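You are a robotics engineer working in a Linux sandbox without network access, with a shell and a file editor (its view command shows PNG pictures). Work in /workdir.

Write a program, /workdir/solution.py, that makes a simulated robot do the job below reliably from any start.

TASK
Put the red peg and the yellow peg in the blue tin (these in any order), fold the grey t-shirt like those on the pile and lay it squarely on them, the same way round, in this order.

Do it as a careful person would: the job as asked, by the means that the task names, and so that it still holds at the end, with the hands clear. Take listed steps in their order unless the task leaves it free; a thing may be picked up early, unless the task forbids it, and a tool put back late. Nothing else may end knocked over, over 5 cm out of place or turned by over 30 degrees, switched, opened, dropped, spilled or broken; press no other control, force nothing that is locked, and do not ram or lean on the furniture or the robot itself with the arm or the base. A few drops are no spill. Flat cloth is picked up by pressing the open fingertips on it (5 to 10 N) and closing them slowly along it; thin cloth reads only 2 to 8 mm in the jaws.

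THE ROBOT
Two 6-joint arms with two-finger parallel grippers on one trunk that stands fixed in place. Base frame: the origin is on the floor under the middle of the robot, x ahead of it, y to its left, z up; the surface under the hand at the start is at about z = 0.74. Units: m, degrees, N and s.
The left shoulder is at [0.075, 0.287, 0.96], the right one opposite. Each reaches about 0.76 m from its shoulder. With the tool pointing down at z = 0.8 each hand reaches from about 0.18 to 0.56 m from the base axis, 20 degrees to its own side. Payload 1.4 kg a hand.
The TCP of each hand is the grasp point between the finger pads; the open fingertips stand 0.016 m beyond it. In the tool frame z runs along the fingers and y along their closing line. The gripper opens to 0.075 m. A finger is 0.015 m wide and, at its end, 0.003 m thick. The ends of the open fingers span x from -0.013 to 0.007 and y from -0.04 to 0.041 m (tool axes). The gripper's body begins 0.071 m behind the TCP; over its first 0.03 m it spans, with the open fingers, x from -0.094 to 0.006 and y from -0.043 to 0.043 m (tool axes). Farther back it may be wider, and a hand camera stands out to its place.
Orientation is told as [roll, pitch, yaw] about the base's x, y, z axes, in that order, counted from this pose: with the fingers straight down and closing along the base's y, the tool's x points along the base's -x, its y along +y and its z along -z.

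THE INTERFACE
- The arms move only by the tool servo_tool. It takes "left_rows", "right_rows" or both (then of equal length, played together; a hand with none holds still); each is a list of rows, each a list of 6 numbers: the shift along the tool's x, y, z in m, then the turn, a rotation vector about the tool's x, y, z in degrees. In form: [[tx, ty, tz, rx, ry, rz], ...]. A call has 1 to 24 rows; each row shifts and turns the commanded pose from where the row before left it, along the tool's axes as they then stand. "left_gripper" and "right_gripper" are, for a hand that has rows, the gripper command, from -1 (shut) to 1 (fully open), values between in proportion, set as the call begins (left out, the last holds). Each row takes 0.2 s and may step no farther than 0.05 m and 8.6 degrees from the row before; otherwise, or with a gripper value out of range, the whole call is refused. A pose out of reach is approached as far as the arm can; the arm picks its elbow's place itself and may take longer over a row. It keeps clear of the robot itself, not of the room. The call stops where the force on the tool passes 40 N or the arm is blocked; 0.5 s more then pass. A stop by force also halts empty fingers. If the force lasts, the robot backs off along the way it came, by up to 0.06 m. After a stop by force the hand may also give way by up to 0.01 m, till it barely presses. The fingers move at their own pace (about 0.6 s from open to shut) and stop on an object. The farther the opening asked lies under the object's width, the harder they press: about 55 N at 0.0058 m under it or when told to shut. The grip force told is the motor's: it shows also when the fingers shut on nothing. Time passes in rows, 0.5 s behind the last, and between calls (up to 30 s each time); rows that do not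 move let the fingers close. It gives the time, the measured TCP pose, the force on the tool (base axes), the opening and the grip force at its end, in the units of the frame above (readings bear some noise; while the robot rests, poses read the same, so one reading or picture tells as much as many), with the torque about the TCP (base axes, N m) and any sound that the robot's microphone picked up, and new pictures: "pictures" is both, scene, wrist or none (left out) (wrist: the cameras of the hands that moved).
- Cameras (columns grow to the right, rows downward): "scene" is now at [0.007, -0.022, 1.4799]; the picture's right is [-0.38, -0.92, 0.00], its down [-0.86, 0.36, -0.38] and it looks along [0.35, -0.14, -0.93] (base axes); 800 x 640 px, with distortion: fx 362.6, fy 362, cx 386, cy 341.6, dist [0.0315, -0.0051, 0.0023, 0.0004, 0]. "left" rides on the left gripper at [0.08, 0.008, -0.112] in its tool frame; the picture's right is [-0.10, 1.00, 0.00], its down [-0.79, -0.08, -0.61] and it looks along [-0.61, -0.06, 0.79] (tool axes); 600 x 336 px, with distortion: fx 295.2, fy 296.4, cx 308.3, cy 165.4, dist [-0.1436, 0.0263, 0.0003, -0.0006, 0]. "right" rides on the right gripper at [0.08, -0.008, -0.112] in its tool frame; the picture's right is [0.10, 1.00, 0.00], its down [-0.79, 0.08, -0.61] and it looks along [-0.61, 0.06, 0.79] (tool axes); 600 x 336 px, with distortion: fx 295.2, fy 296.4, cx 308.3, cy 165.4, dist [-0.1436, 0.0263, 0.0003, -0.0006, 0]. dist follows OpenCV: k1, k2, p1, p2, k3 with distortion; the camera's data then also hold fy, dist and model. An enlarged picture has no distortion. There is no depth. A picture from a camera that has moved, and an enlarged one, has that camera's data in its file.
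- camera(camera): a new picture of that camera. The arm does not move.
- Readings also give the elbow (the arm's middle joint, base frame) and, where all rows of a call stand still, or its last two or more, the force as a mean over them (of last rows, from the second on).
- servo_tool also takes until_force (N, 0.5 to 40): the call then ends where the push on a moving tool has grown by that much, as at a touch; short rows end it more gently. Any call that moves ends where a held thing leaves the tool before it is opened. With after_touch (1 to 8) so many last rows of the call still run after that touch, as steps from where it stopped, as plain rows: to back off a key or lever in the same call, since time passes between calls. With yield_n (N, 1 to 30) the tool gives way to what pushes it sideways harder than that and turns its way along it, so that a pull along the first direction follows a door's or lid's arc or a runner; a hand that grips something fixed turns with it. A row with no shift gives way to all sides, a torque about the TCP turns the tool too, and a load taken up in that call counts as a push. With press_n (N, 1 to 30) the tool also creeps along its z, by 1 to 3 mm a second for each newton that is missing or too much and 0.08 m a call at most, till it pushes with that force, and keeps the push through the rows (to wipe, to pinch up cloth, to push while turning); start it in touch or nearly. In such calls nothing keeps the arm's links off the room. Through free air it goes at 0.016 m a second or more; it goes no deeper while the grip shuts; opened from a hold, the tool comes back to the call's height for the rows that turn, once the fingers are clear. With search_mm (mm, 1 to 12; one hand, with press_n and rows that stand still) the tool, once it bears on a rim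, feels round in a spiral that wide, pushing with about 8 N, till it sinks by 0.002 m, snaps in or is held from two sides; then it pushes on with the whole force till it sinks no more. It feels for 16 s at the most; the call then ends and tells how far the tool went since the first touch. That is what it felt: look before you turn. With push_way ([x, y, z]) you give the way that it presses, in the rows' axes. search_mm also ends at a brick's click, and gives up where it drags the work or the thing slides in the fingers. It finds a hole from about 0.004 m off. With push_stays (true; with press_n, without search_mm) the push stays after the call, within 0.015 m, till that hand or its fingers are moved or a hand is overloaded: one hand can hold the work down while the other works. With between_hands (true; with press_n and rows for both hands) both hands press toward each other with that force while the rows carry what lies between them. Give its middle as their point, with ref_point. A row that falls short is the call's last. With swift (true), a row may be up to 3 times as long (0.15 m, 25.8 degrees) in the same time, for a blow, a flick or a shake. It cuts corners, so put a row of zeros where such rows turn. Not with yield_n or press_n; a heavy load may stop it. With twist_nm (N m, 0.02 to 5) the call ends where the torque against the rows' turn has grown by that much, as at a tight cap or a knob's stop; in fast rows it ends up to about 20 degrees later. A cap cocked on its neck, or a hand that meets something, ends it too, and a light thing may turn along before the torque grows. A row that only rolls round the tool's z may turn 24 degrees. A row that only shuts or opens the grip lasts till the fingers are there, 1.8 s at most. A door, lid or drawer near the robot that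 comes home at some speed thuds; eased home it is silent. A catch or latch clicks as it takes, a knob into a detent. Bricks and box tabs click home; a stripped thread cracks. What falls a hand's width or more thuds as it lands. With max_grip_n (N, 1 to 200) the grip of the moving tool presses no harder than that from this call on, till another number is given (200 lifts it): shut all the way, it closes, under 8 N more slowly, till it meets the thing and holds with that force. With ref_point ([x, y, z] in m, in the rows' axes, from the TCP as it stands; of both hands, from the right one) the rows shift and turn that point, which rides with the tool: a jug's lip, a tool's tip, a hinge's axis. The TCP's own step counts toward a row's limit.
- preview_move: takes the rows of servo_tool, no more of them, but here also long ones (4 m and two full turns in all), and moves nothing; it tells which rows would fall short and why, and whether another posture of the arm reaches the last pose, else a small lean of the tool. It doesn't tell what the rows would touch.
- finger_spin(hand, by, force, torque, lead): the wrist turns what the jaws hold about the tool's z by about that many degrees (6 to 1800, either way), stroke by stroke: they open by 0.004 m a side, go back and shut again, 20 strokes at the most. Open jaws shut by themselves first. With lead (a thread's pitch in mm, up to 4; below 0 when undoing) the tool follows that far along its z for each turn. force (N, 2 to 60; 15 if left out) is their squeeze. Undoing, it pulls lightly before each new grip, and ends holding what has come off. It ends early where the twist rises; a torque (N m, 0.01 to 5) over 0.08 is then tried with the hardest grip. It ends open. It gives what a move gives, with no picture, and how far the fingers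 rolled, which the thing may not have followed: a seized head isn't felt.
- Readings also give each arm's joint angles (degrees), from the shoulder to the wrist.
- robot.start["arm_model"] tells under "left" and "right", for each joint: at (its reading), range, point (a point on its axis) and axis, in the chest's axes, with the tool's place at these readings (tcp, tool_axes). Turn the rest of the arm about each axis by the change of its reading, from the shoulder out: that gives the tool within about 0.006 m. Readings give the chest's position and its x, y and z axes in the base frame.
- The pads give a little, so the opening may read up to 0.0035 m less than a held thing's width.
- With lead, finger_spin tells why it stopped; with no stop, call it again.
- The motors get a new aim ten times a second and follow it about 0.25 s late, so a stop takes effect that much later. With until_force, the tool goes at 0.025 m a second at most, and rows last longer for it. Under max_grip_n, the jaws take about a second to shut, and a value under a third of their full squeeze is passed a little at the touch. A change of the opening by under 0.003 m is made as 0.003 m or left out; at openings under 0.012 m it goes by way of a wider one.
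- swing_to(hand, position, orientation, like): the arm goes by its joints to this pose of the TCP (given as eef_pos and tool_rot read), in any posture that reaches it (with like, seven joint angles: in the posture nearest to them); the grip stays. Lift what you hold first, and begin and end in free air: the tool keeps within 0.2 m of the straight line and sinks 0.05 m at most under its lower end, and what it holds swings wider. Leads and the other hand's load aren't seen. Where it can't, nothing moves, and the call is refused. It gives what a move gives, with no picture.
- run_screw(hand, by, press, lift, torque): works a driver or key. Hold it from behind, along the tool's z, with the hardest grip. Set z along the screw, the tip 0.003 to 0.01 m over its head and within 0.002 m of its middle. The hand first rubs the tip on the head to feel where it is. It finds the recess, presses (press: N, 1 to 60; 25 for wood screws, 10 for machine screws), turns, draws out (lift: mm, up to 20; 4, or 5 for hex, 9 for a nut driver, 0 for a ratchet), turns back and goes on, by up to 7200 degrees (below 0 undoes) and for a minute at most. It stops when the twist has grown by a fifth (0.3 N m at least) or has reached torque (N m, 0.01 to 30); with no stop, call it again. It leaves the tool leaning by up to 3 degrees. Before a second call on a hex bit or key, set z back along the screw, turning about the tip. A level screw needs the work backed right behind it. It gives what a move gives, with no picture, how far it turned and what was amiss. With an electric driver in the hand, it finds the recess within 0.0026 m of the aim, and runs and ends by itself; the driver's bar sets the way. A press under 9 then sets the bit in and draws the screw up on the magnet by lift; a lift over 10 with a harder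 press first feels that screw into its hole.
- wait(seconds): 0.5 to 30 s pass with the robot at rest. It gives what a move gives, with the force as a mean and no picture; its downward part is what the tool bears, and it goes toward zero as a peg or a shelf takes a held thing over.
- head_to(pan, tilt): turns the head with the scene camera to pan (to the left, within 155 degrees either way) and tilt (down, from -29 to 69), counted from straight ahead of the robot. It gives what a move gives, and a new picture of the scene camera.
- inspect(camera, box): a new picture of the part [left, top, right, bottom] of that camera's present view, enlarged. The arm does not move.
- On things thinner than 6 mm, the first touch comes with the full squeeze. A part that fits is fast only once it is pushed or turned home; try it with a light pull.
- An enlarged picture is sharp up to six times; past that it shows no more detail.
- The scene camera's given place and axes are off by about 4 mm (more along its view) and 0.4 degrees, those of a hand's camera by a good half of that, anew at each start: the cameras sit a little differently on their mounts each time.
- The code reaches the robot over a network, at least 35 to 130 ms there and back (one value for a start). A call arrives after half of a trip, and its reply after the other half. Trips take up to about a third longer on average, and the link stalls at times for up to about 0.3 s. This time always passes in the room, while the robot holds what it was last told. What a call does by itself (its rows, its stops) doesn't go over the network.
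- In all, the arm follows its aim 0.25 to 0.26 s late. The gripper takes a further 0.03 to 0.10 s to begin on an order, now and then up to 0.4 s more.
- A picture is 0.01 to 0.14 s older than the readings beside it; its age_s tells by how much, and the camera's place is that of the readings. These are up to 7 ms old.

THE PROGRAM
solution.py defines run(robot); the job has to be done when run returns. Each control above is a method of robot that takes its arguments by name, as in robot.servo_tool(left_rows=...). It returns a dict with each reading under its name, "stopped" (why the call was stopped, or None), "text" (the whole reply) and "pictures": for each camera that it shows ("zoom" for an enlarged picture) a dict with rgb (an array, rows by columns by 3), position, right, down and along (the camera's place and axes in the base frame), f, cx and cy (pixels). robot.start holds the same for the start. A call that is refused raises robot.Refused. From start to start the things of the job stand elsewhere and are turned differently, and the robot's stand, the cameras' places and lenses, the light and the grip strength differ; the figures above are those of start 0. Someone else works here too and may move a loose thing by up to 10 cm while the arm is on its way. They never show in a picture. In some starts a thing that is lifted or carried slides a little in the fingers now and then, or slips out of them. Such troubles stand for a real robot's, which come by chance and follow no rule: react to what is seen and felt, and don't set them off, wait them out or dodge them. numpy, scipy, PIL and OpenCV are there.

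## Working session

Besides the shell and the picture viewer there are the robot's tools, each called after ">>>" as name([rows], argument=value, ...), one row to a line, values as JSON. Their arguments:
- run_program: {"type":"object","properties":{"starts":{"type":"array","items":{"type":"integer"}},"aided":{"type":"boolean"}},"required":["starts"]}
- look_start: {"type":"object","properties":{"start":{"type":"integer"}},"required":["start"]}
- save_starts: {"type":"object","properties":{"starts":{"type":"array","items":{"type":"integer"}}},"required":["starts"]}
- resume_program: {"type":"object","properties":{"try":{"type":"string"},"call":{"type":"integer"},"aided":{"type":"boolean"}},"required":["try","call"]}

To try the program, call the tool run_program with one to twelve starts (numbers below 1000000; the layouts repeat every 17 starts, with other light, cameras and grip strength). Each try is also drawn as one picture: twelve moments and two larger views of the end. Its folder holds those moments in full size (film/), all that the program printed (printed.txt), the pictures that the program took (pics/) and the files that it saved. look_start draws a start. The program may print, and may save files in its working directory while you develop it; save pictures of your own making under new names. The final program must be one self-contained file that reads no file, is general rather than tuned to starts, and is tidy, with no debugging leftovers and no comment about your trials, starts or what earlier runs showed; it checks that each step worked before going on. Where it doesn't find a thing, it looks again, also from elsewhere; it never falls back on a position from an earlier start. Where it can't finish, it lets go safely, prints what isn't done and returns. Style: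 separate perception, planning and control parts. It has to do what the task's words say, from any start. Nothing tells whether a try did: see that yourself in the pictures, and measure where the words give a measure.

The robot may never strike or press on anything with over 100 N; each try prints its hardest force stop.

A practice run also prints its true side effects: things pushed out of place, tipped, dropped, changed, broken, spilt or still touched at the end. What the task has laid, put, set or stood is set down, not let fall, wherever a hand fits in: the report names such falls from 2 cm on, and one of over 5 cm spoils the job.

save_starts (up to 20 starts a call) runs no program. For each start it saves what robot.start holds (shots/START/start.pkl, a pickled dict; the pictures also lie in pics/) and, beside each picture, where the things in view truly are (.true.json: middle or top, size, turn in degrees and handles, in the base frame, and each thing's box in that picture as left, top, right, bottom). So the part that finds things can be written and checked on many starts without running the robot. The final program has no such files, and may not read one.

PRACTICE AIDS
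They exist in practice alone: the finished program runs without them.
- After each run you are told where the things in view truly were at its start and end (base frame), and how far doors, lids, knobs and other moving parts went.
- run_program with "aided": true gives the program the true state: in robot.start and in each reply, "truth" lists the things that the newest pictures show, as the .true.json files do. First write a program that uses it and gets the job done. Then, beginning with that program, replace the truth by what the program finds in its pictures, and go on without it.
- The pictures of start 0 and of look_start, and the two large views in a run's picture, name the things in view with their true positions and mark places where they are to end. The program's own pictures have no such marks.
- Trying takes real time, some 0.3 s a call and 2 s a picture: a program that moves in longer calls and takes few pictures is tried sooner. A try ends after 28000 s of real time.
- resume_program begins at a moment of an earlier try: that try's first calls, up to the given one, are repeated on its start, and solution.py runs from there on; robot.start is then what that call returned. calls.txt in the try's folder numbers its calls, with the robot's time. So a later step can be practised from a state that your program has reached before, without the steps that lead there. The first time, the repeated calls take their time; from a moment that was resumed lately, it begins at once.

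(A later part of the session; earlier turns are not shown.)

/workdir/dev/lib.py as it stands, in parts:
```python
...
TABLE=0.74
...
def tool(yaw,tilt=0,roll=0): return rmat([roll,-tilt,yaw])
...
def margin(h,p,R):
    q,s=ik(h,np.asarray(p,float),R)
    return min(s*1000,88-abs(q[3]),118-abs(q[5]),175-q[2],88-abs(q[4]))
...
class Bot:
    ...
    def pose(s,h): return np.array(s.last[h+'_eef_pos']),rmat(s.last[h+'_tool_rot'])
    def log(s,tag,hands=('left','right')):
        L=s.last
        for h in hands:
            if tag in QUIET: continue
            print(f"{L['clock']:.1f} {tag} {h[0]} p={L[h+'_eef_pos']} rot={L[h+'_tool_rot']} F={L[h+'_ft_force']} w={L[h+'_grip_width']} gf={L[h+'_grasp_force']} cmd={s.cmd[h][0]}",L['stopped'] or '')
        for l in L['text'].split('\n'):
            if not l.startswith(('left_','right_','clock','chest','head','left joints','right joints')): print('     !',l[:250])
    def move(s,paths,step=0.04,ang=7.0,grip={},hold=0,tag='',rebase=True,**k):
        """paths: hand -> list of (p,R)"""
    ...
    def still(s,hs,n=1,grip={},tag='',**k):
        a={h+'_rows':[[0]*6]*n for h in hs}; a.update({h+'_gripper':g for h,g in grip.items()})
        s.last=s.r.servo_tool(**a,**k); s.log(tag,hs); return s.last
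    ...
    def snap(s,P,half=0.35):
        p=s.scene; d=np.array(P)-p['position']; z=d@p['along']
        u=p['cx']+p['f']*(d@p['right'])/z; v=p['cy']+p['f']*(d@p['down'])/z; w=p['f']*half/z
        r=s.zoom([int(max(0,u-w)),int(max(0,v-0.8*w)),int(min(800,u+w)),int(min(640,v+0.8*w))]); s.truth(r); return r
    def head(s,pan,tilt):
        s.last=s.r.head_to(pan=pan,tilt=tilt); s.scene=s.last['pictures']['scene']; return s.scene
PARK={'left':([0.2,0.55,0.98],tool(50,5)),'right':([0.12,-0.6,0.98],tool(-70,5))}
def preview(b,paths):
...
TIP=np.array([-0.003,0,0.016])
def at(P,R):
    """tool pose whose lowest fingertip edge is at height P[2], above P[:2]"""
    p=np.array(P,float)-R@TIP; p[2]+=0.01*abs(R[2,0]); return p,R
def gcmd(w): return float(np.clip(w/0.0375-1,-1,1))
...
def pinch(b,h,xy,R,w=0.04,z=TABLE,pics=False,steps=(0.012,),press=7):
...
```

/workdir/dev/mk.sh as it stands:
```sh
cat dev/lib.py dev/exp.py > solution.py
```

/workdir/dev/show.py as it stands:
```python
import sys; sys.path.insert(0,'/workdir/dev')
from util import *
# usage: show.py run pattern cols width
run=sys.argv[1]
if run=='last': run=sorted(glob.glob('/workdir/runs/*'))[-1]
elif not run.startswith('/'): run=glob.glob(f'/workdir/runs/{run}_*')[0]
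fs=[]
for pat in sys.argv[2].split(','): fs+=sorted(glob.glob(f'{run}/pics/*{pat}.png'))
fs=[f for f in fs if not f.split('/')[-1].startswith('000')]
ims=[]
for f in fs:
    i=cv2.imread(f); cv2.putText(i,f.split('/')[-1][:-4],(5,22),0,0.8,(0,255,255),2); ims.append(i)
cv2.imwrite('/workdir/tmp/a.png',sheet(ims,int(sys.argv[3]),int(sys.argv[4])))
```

View /workdir/tmp/a.png

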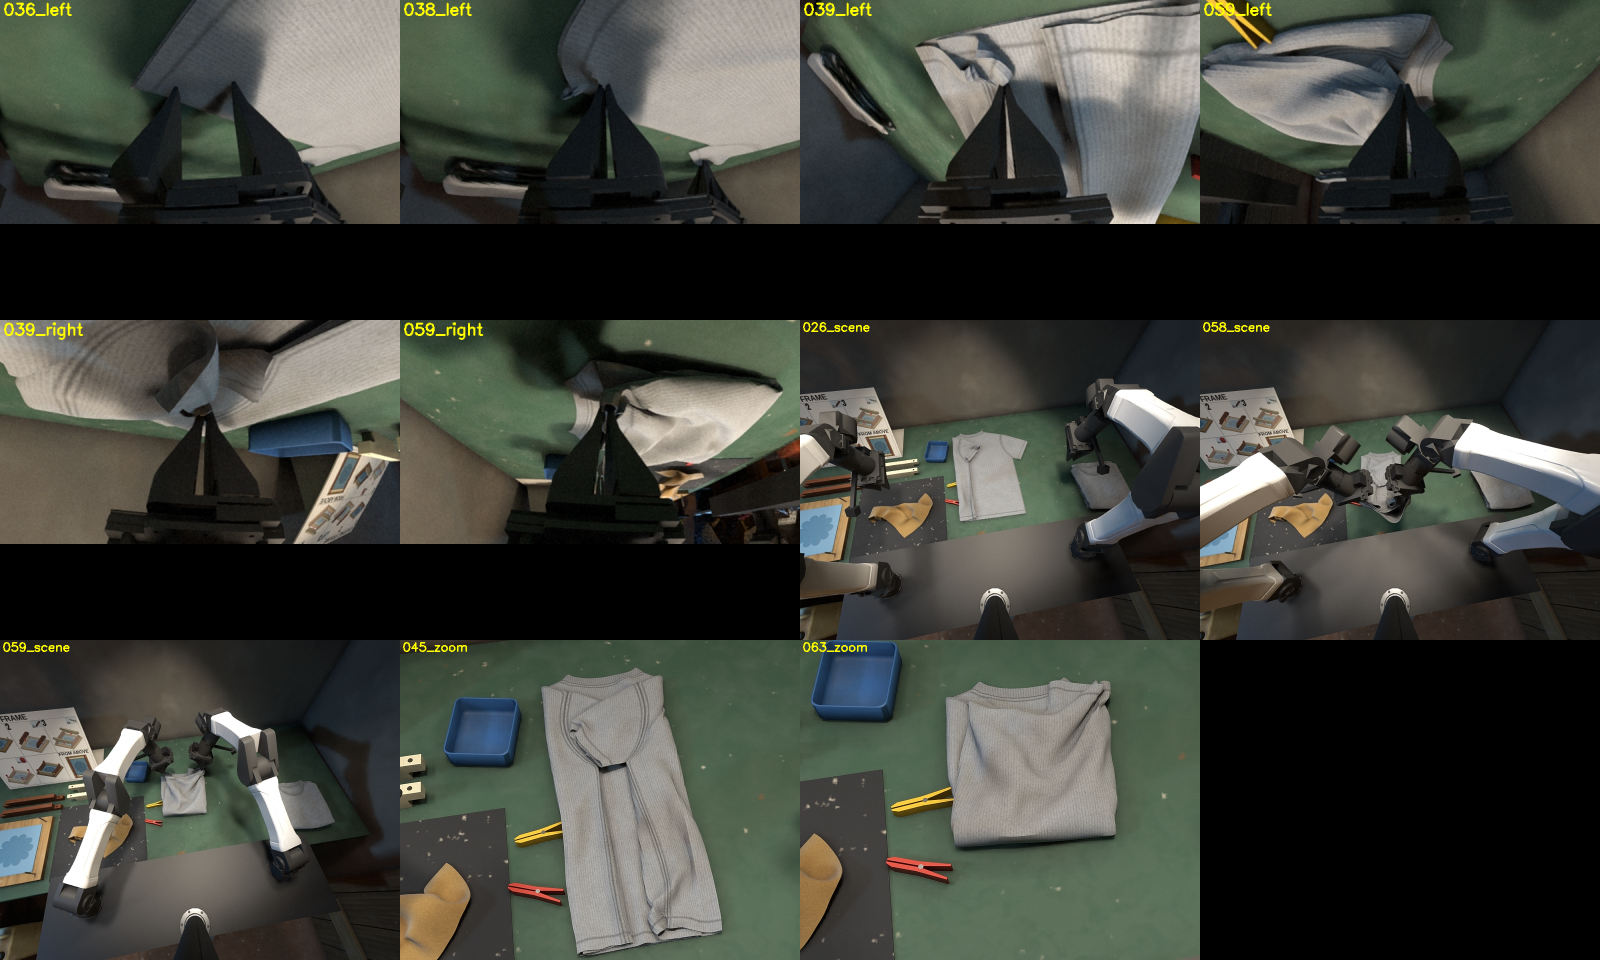

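```bash
cd /workdir; cp dev/exp.py dev/exp_b.py; cat > dev/exp.py <<'EOF'
def run(robot):
    b=Bot(robot)
    b.head(-30,62)
    h='right'; R=tool(72,35)
    xy=[0.575,-0.04]
    b.move({h:[at([*xy,0.8],R)]},tag='above')
    g=pinch(b,h,xy,R,w=0.07,z=TABLE+0.008,pics=True,steps=(0.04,0.015))
    b.move({h:[at([0.55,-0.04,0.82],R),at([0.47,-0.04,0.95],R),at([0.40,-0.05,1.03],R)],'left':[([0.3,0.3,0.92],tool(-50,15))]*3},step=0.025,tag='lift',pictures='both')
    b.snap([0.4,-0.05,0.9],0.25)
    pts=[([0.42,-0.2,1.05],30),([0.38,-0.38,1.05],-20),([0.3,-0.5,1.05],-70),([0.22,-0.54,1.05],-108)]
    for p,y in pts: print(margin(h,*at(p,tool(y,35))))
    b.move({h:[at(p,tool(y,35)) for p,y in pts]},step=0.025,tag='carry',hold=2,pictures='both')
    R=tool(-108,35)
    b.move({h:[at(p,R) for p in ([0.2,-0.54,1.02],[0.26,-0.54,0.96],[0.34,-0.54,0.88])]},step=0.02,tag='lay',pictures='both')
    b.move({h:[at(p,R) for p in ([0.41,-0.54,0.815],[0.425,-0.54,0.80])]},step=0.02,tag='lay',pictures='both')
    b.still([h],1,{h:gcmd(0.04)},tag='open')
    b.move({h:[at(p,R) for p in ([0.45,-0.54,0.82],[0.45,-0.54,0.9])]+[PARK[h]]},step=0.04,tag='up')
    b.snap([0.32,-0.54,0.78],0.22)
EOF
sh dev/mk.sh
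```

```text
(no output)
```

>>> resume_program(try="runs/010_start0", call=48, aided=true)

```text
start 0: the program ran to its end; ended at 135 s after 17 calls; force stops 0; side effects: none; picture: runs/011_start0/film.png
truly, at the start (base frame, m): red peg middle [0.343, 0.074, 0.748], turned -112.0 degrees; peg tin top [0.628, 0.171, 0.744], turned -102.0 degrees; yellow peg middle [0.43, 0.079, 0.748], turned -90.0 degrees; grey t-shirt middle [0.444, -0.18, 0.742], its own corners (two of the hem, then the upper outer ends) [[0.184, -0.362, 0.742], [0.184, 0.002, 0.743], [0.571, 0.095, 0.743], [0.571, -0.455, 0.743]], the middle of its top edge [0.668, -0.18, 0.742], 100% lying open; hessian middle [0.332, 0.334, 0.759], its own corners [[0.314, 0.443, 0.743], [0.346, 0.346, 0.743], [0.417, 0.236, 0.743], [0.229, 0.319, 0.743]], 35% lying open; folded grey t-shirt middle [0.317, -0.538, 0.771], turned -91.0 degrees
truly, at the end (base frame, m): red peg middle [0.347, 0.113, 0.748], turned -111.0 degrees; peg tin top [0.628, 0.171, 0.744], turned -102.0 degrees; yellow peg middle [0.432, 0.102, 0.748], turned -84.0 degrees; grey t-shirt middle [0.316, -0.541, 0.804], its own corners (two of the hem, then the upper outer ends) [[0.362, -0.414, 0.802], [0.385, -0.608, 0.799], [0.344, -0.522, 0.807], [0.351, -0.606, 0.79]], the middle of its top edge [0.421, -0.54, 0.788], 24% lying open; hessian middle [0.332, 0.334, 0.759], its own corners [[0.314, 0.443, 0.743], [0.346, 0.346, 0.743], [0.417, 0.236, 0.743], [0.229, 0.319, 0.743]], 35% lying open; folded grey t-shirt middle [0.317, -0.538, 0.771], turned -91.0 degrees; short fence middle [0.53, 0.37, 0.758], turned -90.0 degrees; folded grey t-shirt middle [0.326, -0.547, 0.75], turned -93.0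 degrees; short fence middle [0.58, 0.37, 0.758], turned -90.0 degrees; blue tin middle [0.628, 0.171, 0.757], turned -102.0 degrees; long fence middle [0.495, 0.635, 0.759], turned -90.0 degrees
100.5 press r p=[0.5711, -0.0495, 0.7597] rot=[0.6, -35.3, 72.2] F=[-0.5, -2.4, 9.5] w=0.0701 gf=0.1 cmd=[ 0.5717 -0.051   0.7702] 
113.6 shut r p=[0.572, -0.0416, 0.7587] rot=[1.1, -37.9, 72.9] F=[0.2, -0.5, 8.5] w=0.0059 gf=6.5 cmd=[ 0.5717 -0.051   0.7702] 
117.4 lift r p=[0.3971, -0.0507, 1.0362] rot=[-1.4, -33.3, 72.8] F=[1.3, 0.0, -2.6] w=0.0027 gf=55.0 cmd=[ 0.3964 -0.0611  1.0471] 
117.4 lift l p=[0.2986, 0.3018, 0.9201] rot=[-0.1, -14.9, -49.5] F=[1.4, 0.1, 0.3] w=0.0305 gf=0.1 cmd=[0.3  0.3  0.92] 
   TRUTH {'top_z': 1.03, 'own_corners': [[0.439, -0.093, 0.934], [0.436, -0.001, 0.973], [0.376, -0.066, 0.938], [0.423, 0.005, 0.94]], 'lies_open': 0.11, 'neck': [0.397, -0.046, 1.016]}
30.245434693278362
30.576889145142403
23.72206107505393
10.690652475963816
125.0 carry r p=[0.2195, -0.5282, 1.0716] rot=[-0.5, -34.6, -107.1] F=[-0.6, 1.2, -1.9] w=0.0027 gf=55.4 cmd=[ 0.2236 -0.5289  1.0671] 
128.2 lay r p=[0.3377, -0.5336, 0.899] rot=[-1.0, -35.2, -107.6] F=[-2.0, 0.7, -1.4] w=0.0027 gf=54.7 cmd=[ 0.3436 -0.5289  0.8971] 
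130.5 lay r p=[0.4282, -0.5326, 0.8181] rot=[-0.3, -35.3, -108.0] F=[-2.4, 0.1, 0.1] w=0.0027 gf=54.4 cmd=[ 0.4286 -0.5289  0.8171] 
   TRUTH {'top_z': 0.848, 'own_corners': [[0.362, -0.414, 0.802], [0.385, -0.608, 0.799], [0.344, -0.522, 0.807], [0.351, -0.606, 0.79]], 'lies_open': 0.24, 'neck': [0.421, -0.54, 0.788]}
```

```bash
cd /workdir; python3 dev/show.py last left,right,scene,zoom 4 400
```

```text
(no output)
```

View /workdir/tmp/a.png

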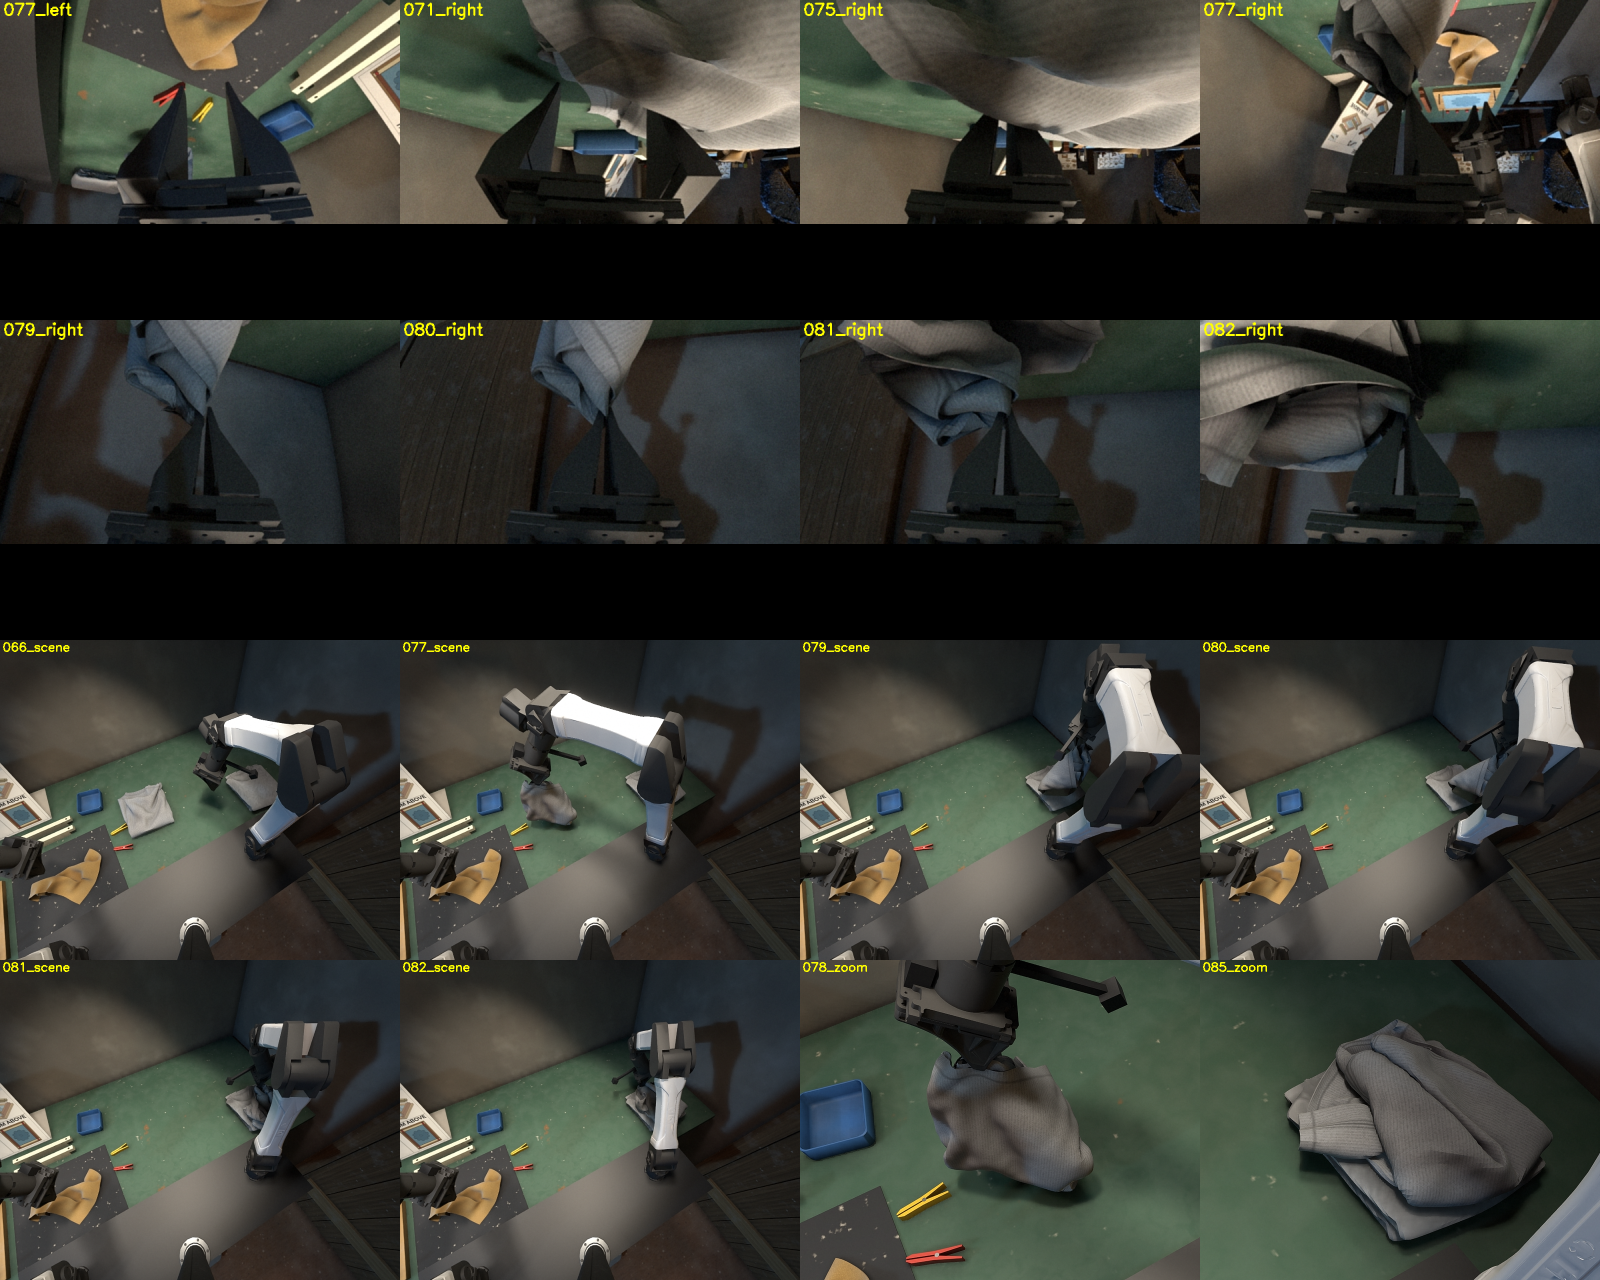

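```bash
cd /workdir; cat > dev/exp.py <<'EOF'
def run(robot):
    b=Bot(robot)
    b.head(-30,62)
    h='right'; T=15; R=tool(90,T)
    xy=[0.358,-0.03]
    b.move({h:[at([*xy,0.82],R)]},tag='above')
    g=pinch(b,h,xy,R,w=0.07,z=TABLE+0.012,pics=True,steps=(0.03,))
    b.move({h:[at([0.37,-0.03,0.80],R)]},grip={h:-1},step=0.025,tag='lift')
    b.snap([0.42,-0.05,0.78],0.22)
    b.move({h:[at([0.42,-0.03,0.92],R),at([0.47,-0.06,1.02],R)]},step=0.025,tag='lift',pictures='wrist')
    b.snap([0.45,-0.05,0.9],0.22)
    pts=[([0.47,-0.2,1.04],45),([0.47,-0.38,1.04],-25),([0.45,-0.54,1.04],-90)]
    for p,y in pts: print(margin(h,*at(p,tool(y,T))))
    b.move({h:[at(p,tool(y,T)) for p,y in pts]},step=0.03,tag='carry',hold=1,pictures='wrist')
    R=tool(-90,T)
    b.move({h:[at(p,R) for p in ([0.44,-0.54,1.0],[0.38,-0.54,0.95],[0.30,-0.54,0.88],[0.23,-0.54,0.82],[0.215,-0.54,0.80])]},step=0.025,tag='lay',pictures='wrist')
    b.still([h],1,{h:gcmd(0.05)},tag='open')
    b.move({h:[at(p,R) for p in ([0.20,-0.54,0.83],[0.2,-0.54,0.9])]+[PARK[h]]},step=0.04,tag='up')
    b.snap([0.32,-0.54,0.78],0.22)
EOF
sh dev/mk.sh
```

```text
(no output)
```

>>> resume_program(try="runs/010_start0", call=48, aided=true)

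```text
start 0: the program ran to its end; ended at 127 s after 19 calls; force stops 0; side effects: none; picture: runs/012_start0/film.png
truly, at the start (base frame, m): red peg middle [0.343, 0.074, 0.748], turned -112.0 degrees; peg tin top [0.628, 0.171, 0.744], turned -102.0 degrees; yellow peg middle [0.43, 0.079, 0.748], turned -90.0 degrees; grey t-shirt middle [0.444, -0.18, 0.742], its own corners (two of the hem, then the upper outer ends) [[0.184, -0.362, 0.742], [0.184, 0.002, 0.743], [0.571, 0.095, 0.743], [0.571, -0.455, 0.743]], the middle of its top edge [0.668, -0.18, 0.742], 100% lying open; hessian middle [0.332, 0.334, 0.759], its own corners [[0.314, 0.443, 0.743], [0.346, 0.346, 0.743], [0.417, 0.236, 0.743], [0.229, 0.319, 0.743]], 35% lying open; folded grey t-shirt middle [0.317, -0.538, 0.771], turned -91.0 degrees
truly, at the end (base frame, m): red peg middle [0.347, 0.113, 0.748], turned -111.0 degrees; peg tin top [0.628, 0.171, 0.744], turned -102.0 degrees; yellow peg middle [0.431, 0.103, 0.748], turned -85.0 degrees; grey t-shirt middle [0.334, -0.512, 0.802], its own corners (two of the hem, then the upper outer ends) [[0.393, -0.396, 0.747], [0.403, -0.554, 0.783], [0.379, -0.483, 0.795], [0.366, -0.551, 0.801]], the middle of its top edge [0.415, -0.474, 0.786], 24% lying open; hessian middle [0.332, 0.334, 0.759], its own corners [[0.314, 0.443, 0.743], [0.346, 0.346, 0.743], [0.417, 0.236, 0.743], [0.229, 0.319, 0.743]], 35% lying open; short fence middle [0.53, 0.37, 0.758], turned -90.0 degrees; folded grey t-shirt middle [0.317, -0.538, 0.771], turned -91.0 degrees; short fence middle [0.58, 0.37, 0.758], turned -90.0 degrees; folded grey t-shirt middle [0.326, -0.547, 0.75], turned -93.0 degrees; blue tin middle [0.628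, 0.171, 0.757], turned -102.0 degrees; long fence middle [0.495, 0.635, 0.759], turned -90.0 degrees
100.1 press r p=[0.3588, -0.0366, 0.7642] rot=[0.1, -14.9, 90.4] F=[-1.6, -1.5, 6.3] w=0.0702 gf=0.1 cmd=[ 0.3582 -0.0369  0.7742] 
101.7 press r p=[0.3585, -0.0363, 0.7638] rot=[0.1, -14.9, 90.4] F=[-1.8, -1.7, 8.3] w=0.0702 gf=0.0 cmd=[ 0.3582 -0.0369  0.7742] 
109.2 shut r p=[0.3653, -0.031, 0.7623] rot=[-1.6, -16.2, 90.8] F=[0.3, 0.0, 6.4] w=0.0037 gf=54.8 cmd=[ 0.3582 -0.0369  0.7742] 
110.4 lift r p=[0.3693, -0.0371, 0.8103] rot=[0.4, -14.7, 89.6] F=[0.4, 1.3, -2.4] w=0.0036 gf=54.7 cmd=[ 0.37   -0.037   0.8173] 
   TRUTH {'top_z': 0.824, 'own_corners': [[0.558, -0.117, 0.745], [0.509, 0.029, 0.756], [0.463, -0.062, 0.754], [0.469, 0.022, 0.755]], 'lies_open': 0.25, 'neck': [0.566, -0.046, 0.742]}
112.9 lift r p=[0.4441, -0.0504, 0.981] rot=[0.3, -14.7, 89.9] F=[-4.3, -3.1, -2.7] w=0.0036 gf=55.1 cmd=[ 0.47   -0.067   1.0373] 
     ! right hand out of reach, approached as far as the arm can: row 9 (row 9: joint 4 at its end (1 is at the shoulder); short by 0.022 m and 0.0 degrees)
   TRUTH {'top_z': 0.989, 'own_corners': [[0.419, -0.134, 0.763], [0.475, -0.02, 0.782], [0.441, -0.088, 0.846], [0.452, -0.017, 0.825]], 'lies_open': 0.1, 'neck': [0.458, -0.084, 0.745]}
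-8.460016425333691
-3.6262495348209
-28.835050252975837
115.5 carry r p=[0.4583, -0.1456, 1.027] rot=[0.5, -15.7, 59.3] F=[-3.1, -2.1, -2.1] w=0.0035 gf=55.5 cmd=[ 0.45   -0.533   1.0573] 
     ! right hand out of reach, approached as far as the arm can: row 1 (row 1: joint 4 at its end (1 is at the shoulder); short by 0.009 m and 3.0 degrees)
123.6 lay r p=[0.2386, -0.5354, 0.8454] rot=[-0.3, -15.0, -81.3] F=[0.5, 1.4, 0.4] w=0.0035 gf=54.7 cmd=[ 0.215  -0.533   0.8173] 
   TRUTH {'top_z': 0.845, 'own_corners': [[0.393, -0.396, 0.747], [0.403, -0.554, 0.783], [0.379, -0.483, 0.795], [0.366, -0.551, 0.801]], 'lies_open': 0.24, 'neck': [0.415, -0.474, 0.786]}
```

```bash
cd /workdir; python3 dev/show.py last right,zoom 4 400
```

```text
(no output)
```

View /workdir/tmp/a.png

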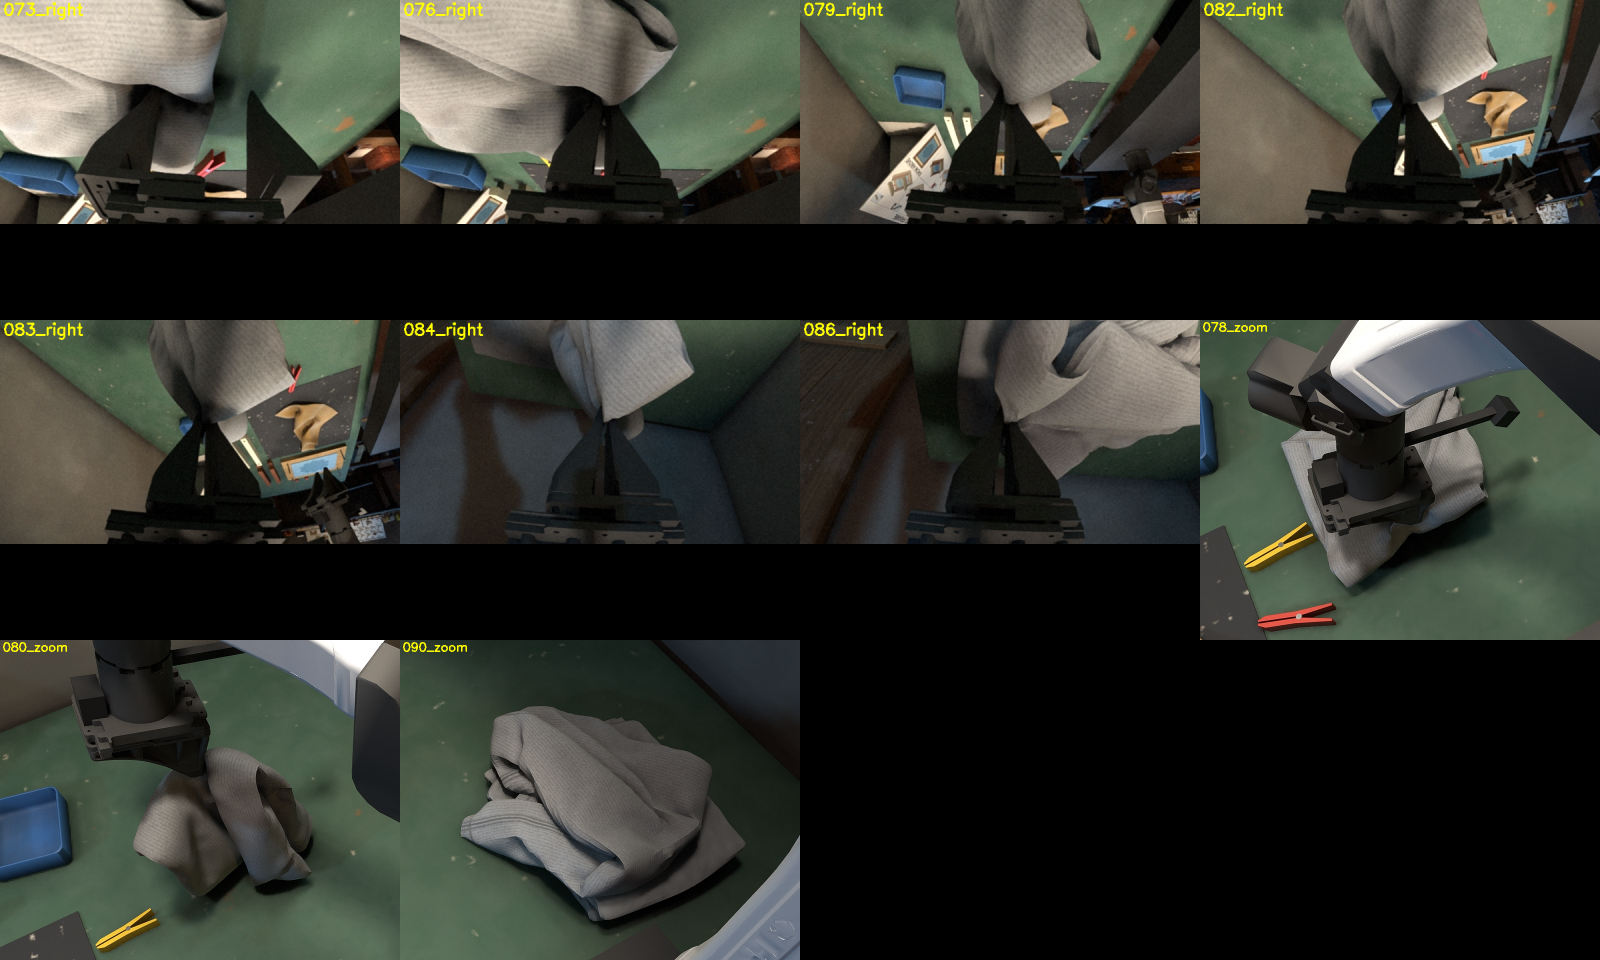

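```bash
cd /workdir; cat >> dev/lib.py <<'EOF'
def lower(P,R,w):
    """tool pose with the lower fingertip at P"""
    s=-np.sign(R[2,1])
    return np.array(P,float)-R@(TIP+[0,s*(w/2+0.003),0]),R
def lowtip(b,h,w):
    p,R=b.pose(h); s=-np.sign(R[2,1]); return p+R@(TIP+[0,s*(w/2+0.003),0])
EOF
cat > dev/exp.py <<'EOF'
def run(robot):
    b=Bot(robot)
    b.head(-30,62)
    h='right'; R=tool(0,0,45); w=0.05
    x=0.46
    for p in ([x,-0.17,0.75],[x,-0.09,0.74]): print(margin(h,*lower(p,R,w)))
    b.move({h:[lower([x,-0.17,0.82],R,w),lower([x,-0.17,0.75],R,w)]},grip={h:gcmd(w)},hold=1,tag='above')
    way=[float(v) for v in R.T@[0,0,-1]]
    b.move({h:[(b.pose(h)[0]+[0,0,-0.006],R)]},hold=5,press_n=3,push_way=way,tag='press',pictures='wrist')
    print(lowtip(b,h,w))
    b.move({h:[(b.pose(h)[0]+[0,0.075,0],R)]},step=0.01,press_n=3,push_way=way,tag='slide',pictures='wrist')
    t=lowtip(b,h,w); print(t)
    b.move({h:[lower(t+[0,0,0.003],R,0.005)]},step=0.008,hold=2,grip={h:-1},tag='shut',pictures='wrist')
    R2=tool(-15,0,40)
    b.move({h:[lower([x-0.01,-0.2,0.76],R2,0.005),lower([x-0.06,-0.36,0.795],R2,0.005)]},grip={h:-1},step=0.02,tag='drag',pictures='wrist')
    b.move({h:[lower([x-0.10,-0.48,0.795],R2,0.005)]},step=0.015,tag='drag',pictures='wrist')
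    R3=tool(-15,0,15)
    b.move({h:[lower([x-0.15,-0.62,0.79],R3,0.005)]},step=0.015,tag='drag',pictures='wrist')
    b.still([h],1,{h:gcmd(0.035)},tag='open')
    b.move({h:[lower(p,R3,0.005) for p in ([x-0.155,-0.65,0.81],[x-0.155,-0.65,0.9])]+[PARK[h]]},step=0.04,tag='up')
    b.snap([0.32,-0.54,0.78],0.22)
EOF
sh dev/mk.sh
```

```text
(no output)
```

>>> resume_program(try="runs/010_start0", call=48, aided=true)

```text
start 0: the program ran to its end; ended at 114 s after 11 calls; force stops 1, the hardest at 40 N; side effects: none; picture: runs/013_start0/film.png
truly, at the start (base frame, m): red peg middle [0.343, 0.074, 0.748], turned -112.0 degrees; peg tin top [0.628, 0.171, 0.744], turned -102.0 degrees; yellow peg middle [0.43, 0.079, 0.748], turned -90.0 degrees; grey t-shirt middle [0.444, -0.18, 0.742], its own corners (two of the hem, then the upper outer ends) [[0.184, -0.362, 0.742], [0.184, 0.002, 0.743], [0.571, 0.095, 0.743], [0.571, -0.455, 0.743]], the middle of its top edge [0.668, -0.18, 0.742], 100% lying open; hessian middle [0.332, 0.334, 0.759], its own corners [[0.314, 0.443, 0.743], [0.346, 0.346, 0.743], [0.417, 0.236, 0.743], [0.229, 0.319, 0.743]], 35% lying open; folded grey t-shirt middle [0.317, -0.538, 0.771], turned -91.0 degrees
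truly, at the end (base frame, m): red peg middle [0.347, 0.113, 0.748], turned -111.0 degrees; peg tin top [0.628, 0.171, 0.744], turned -102.0 degrees; yellow peg middle [0.432, 0.102, 0.748], turned -84.0 degrees; grey t-shirt middle [0.462, -0.038, 0.755], its own corners (two of the hem, then the upper outer ends) [[0.581, -0.114, 0.744], [0.536, 0.032, 0.756], [0.486, -0.058, 0.753], [0.494, 0.025, 0.756]], the middle of its top edge [0.59, -0.044, 0.742], 28% lying open; folded grey t-shirt middle [0.317, -0.538, 0.771], turned -91.0 degrees; folded grey t-shirt middle [0.326, -0.547, 0.75], turned -93.0 degrees; hessian middle [0.332, 0.334, 0.759], its own corners [[0.314, 0.443, 0.743], [0.346, 0.346, 0.743], [0.417, 0.236, 0.743], [0.229, 0.319, 0.743]], 35% lying open; short fence middle [0.53, 0.37, 0.758], turned -90.0 degrees; short fence middle [0.58, 0.37, 0.758], turned -90.0 degrees; blue tin middle [0.628, 0.171, 0.757], turned -102.0 degrees; long fence middle [0.495, 0.635, 0.759], turned -90.0 degrees; long fence middle [0.545, 0.635, 0.758], turned -90.0 degrees
43.06415955016161
44.425488083019786
100.1 press r p=[0.4546, -0.1634, 0.7664] rot=[46.4, 0.8, -0.6] F=[-2.6, -2.1, 6.5] w=0.0502 gf=0.1 cmd=[ 0.4553 -0.1657  0.7748] 
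[ 0.4571 -0.1711  0.7351]
101.5 slide r p=[0.4559, -0.1566, 0.7675] rot=[45.7, 0.9, -1.1] F=[-0.3, 0.7, 1.2] w=0.0503 gf=0.0 cmd=[ 0.4546 -0.0884  0.7664] stopped in row 4 (right hand): the force on the tool passed its limit at 40 N (the readings are from after the stop); the commanded pose is now the measured one
     ! stops so far: 1, the hardest at 40 N
     ! stopped in row 4 (right hand): the force on the tool passed its limit at 40 N (the readings are from after the stop); the commanded pose is now the measured one
[ 0.4583 -0.1648  0.7362]
103.1 shut r p=[0.4553, -0.1701, 0.7557] rot=[45.6, -0.1, -0.2] F=[-2.3, 0.4, 1.3] w=0.0 gf=40.8 cmd=[ 0.4553 -0.1722  0.7544] 
     ! stops so far: 1, the hardest at 40 N
106.1 drag r p=[0.4025, -0.3671, 0.8124] rot=[40.1, -0.7, -15.4] F=[-2.8, 0.9, 0.3] w=0.0 gf=40.1 cmd=[ 0.3955 -0.3651  0.8108] 
     ! stops so far: 1, the hardest at 40 N
108.5 drag r p=[0.3551, -0.4866, 0.809] rot=[39.7, -0.2, -14.8] F=[-1.4, 2.0, 0.3] w=0.0 gf=40.8 cmd=[ 0.3555 -0.4851  0.8108] 
     ! stops so far: 1, the hardest at 40 N
111.2 drag r p=[0.308, -0.6145, 0.8102] rot=[15.7, 1.0, -15.0] F=[-2.8, 2.9, 0.3] w=0.0 gf=40.7 cmd=[ 0.3074 -0.6181  0.8069] 
     ! stops so far: 1, the hardest at 40 N
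     ! stops so far: 1, the hardest at 40 N
     ! right hand out of reach, approached as far as the arm can: row 3 (row 3: joint 4 at its end (1 is at the shoulder); short by 0.011 m and 0.0 degrees)
     ! stops so far: 1, the hardest at 40 N
   TRUTH {'top_z': 0.793, 'own_corners': [[0.581, -0.114, 0.744], [0.536, 0.032, 0.756], [0.486, -0.058, 0.753], [0.494, 0.025, 0.756]], 'lies_open': 0.28, 'neck': [0.59, -0.044, 0.742]}
```

```bash
cd /workdir; python3 dev/show.py last right,zoom 4 400
```

```text
(no output)
```

View /workdir/tmp/a.png

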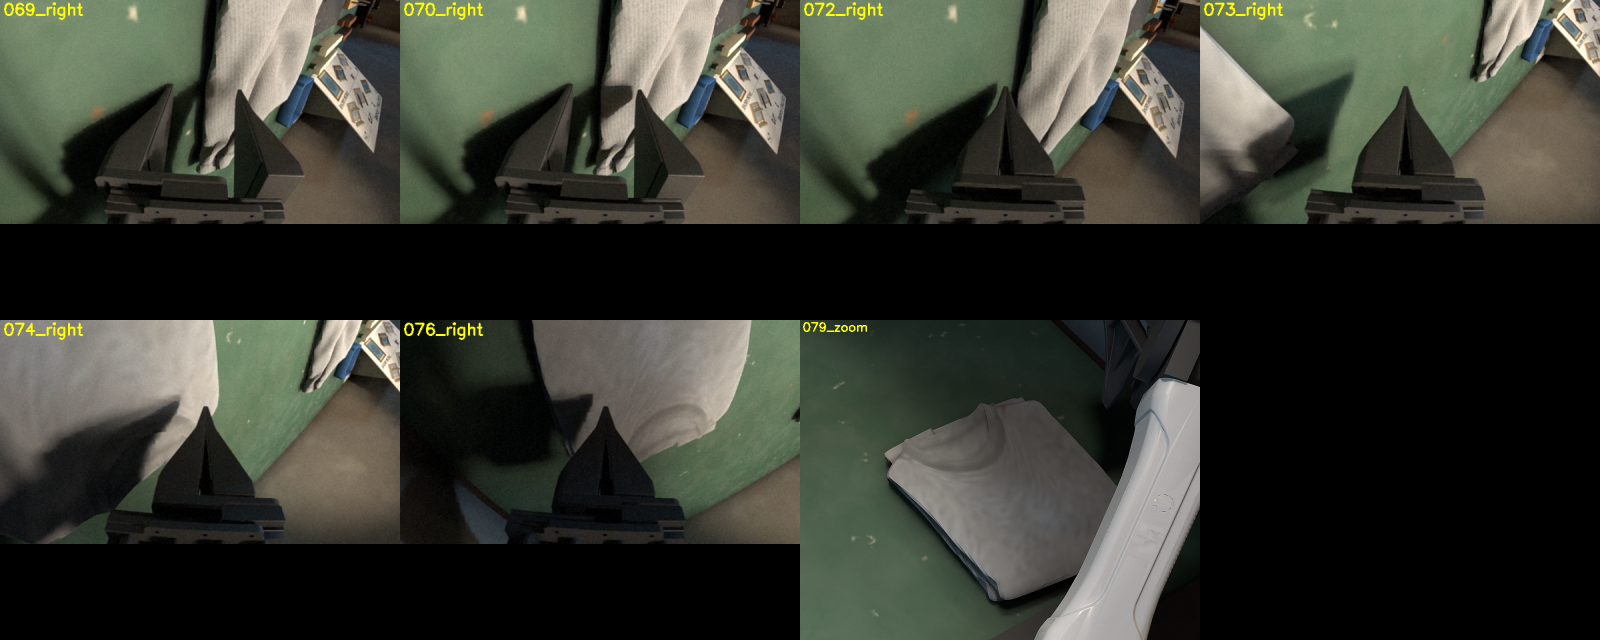

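```bash
cd /workdir; python3 - <<'EOF'
s=open('dev/exp.py').read()
s=s.replace("""    b.move({h:[(b.pose(h)[0]+[0,0.075,0],R)]},step=0.01,press_n=3,push_way=way,tag='slide',pictures='wrist')
""","""    t=lowtip(b,h,w)
    b.move({h:[lower(t+[0,0,0.003],R,w),lower(t+[0,0.03,0.003],R,w)]},step=0.008,tag='slide',pictures='wrist')
    print(lowtip(b,h,w))
    b.move({h:[lower(t+[0,0.075,0.002],R,w)]},step=0.008,tag='slide',pictures='wrist')
""")
s=s.replace("tag='press',pictures='wrist'","tag='press'")
s=s.replace("lower(t+[0,0,0.003],R,0.005)","lower(t+[0,0,0.005],R,0.005)")
open('dev/exp.py','w').write(s)
s=open('dev/lib.py').read()
s=s.replace("'left joints','right joints')","'left joints','right joints','stops so','stopped in')")
s=s.replace("'right':([0.12,-0.6,0.98],tool(-70,5))","'right':([0.10,-0.6,0.98],tool(-75,10))")
open('dev/lib.py','w').write(s)
EOF
sh dev/mk.sh
```

```text
(no output)
```

>>> resume_program(try="runs/010_start0", call=48, aided=true)

```text
start 0: the program ran to its end; ended at 116 s after 12 calls; force stops 1, the hardest at 40 N; side effects: none; picture: runs/014_start0/film.png
truly, at the start (base frame, m): red peg middle [0.343, 0.074, 0.748], turned -112.0 degrees; peg tin top [0.628, 0.171, 0.744], turned -102.0 degrees; yellow peg middle [0.43, 0.079, 0.748], turned -90.0 degrees; grey t-shirt middle [0.444, -0.18, 0.742], its own corners (two of the hem, then the upper outer ends) [[0.184, -0.362, 0.742], [0.184, 0.002, 0.743], [0.571, 0.095, 0.743], [0.571, -0.455, 0.743]], the middle of its top edge [0.668, -0.18, 0.742], 100% lying open; hessian middle [0.332, 0.334, 0.759], its own corners [[0.314, 0.443, 0.743], [0.346, 0.346, 0.743], [0.417, 0.236, 0.743], [0.229, 0.319, 0.743]], 35% lying open; folded grey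 t-shirt middle [0.317, -0.538, 0.771], turned -91.0 degrees
truly, at the end (base frame, m): red peg middle [0.347, 0.113, 0.748], turned -111.0 degrees; peg tin top [0.628, 0.171, 0.744], turned -102.0 degrees; yellow peg middle [0.432, 0.102, 0.748], turned -84.0 degrees; grey t-shirt middle [0.35, -0.442, 0.775], its own corners (two of the hem, then the upper outer ends) [[0.431, -0.582, 0.783], [0.417, -0.389, 0.777], [0.393, -0.402, 0.759], [0.335, -0.347, 0.757]], the middle of its top edge [0.451, -0.315, 0.742], 36% lying open; folded grey t-shirt middle [0.317, -0.538, 0.771], turned -91.0 degrees; folded grey t-shirt middle [0.326, -0.547, 0.75], turned -93.0 degrees; hessian middle [0.332, 0.334, 0.759], its own corners [[0.314, 0.443, 0.743], [0.346, 0.346, 0.743], [0.417, 0.236, 0.743], [0.229, 0.319, 0.743]], 35% lying open; short fence middle [0.53, 0.37, 0.758], turned -90.0 degrees; short fence middle [0.58, 0.37, 0.758], turned -90.0 degrees; blue tin middle [0.628, 0.171, 0.757], turned -102.0 degrees; long fence middle [0.495, 0.635, 0.759], turned -90.0 degrees; long fence middle [0.545, 0.635, 0.758], turned -90.0 degrees
43.06415955016161
44.425488083019786
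100.1 press r p=[0.4546, -0.1634, 0.7664] rot=[46.4, 0.8, -0.6] F=[-2.6, -2.1, 6.5] w=0.0502 gf=0.1 cmd=[ 0.4553 -0.1657  0.7748] 
[ 0.4571 -0.1711  0.7351]
101.8 slide r p=[0.4553, -0.1424, 0.7665] rot=[43.1, -0.3, -0.2] F=[0.5, -4.8, 3.3] w=0.0503 gf=0.1 cmd=[ 0.4541 -0.1327  0.7692] 
[ 0.4584 -0.1519  0.7357]
103.2 slide r p=[0.4585, -0.1289, 0.7676] rot=[43.2, -0.5, -0.9] F=[0.8, 0.1, 0.9] w=0.0503 gf=0.1 cmd=[ 0.4541 -0.0877  0.7682] stopped in row 4 (right hand): the force on the tool passed its limit at 40 N (the readings are from after the stop); the commanded pose is now the measured one
[ 0.4616 -0.1384  0.7368]
104.8 shut r p=[0.4585, -0.1452, 0.7585] rot=[44.6, 0.3, -0.1] F=[-2.0, 0.9, 2.6] w=0.0039 gf=19.7 cmd=[ 0.4586 -0.1458  0.757 ] 
108.2 drag r p=[0.3987, -0.3677, 0.8098] rot=[40.3, -0.6, -14.9] F=[0.3, 0.3, -0.1] w=0.0039 gf=19.6 cmd=[ 0.3955 -0.3651  0.8108] 
110.5 drag r p=[0.3572, -0.4845, 0.8095] rot=[40.1, -0.5, -15.4] F=[-1.2, 3.6, 1.4] w=0.0039 gf=19.6 cmd=[ 0.3555 -0.4851  0.8108] 
113.2 drag r p=[0.307, -0.6107, 0.8111] rot=[17.0, 1.0, -15.2] F=[-1.0, 3.0, 0.5] w=0.0039 gf=19.9 cmd=[ 0.3074 -0.6181  0.8069] 
     ! right hand out of reach, approached as far as the arm can: row 3 (row 3: joint 4 at its end (1 is at the shoulder); short by 0.011 m and 0.0 degrees)
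     ! the right forearm leant on something, up to 11 N
   TRUTH {'top_z': 0.816, 'own_corners': [[0.431, -0.582, 0.783], [0.417, -0.389, 0.777], [0.393, -0.402, 0.759], [0.335, -0.347, 0.757]], 'lies_open': 0.36, 'neck': [0.451, -0.315, 0.742]}
```

```bash
cd /workdir; python3 dev/show.py last right,zoom 4 400
```

```text
(no output)
```

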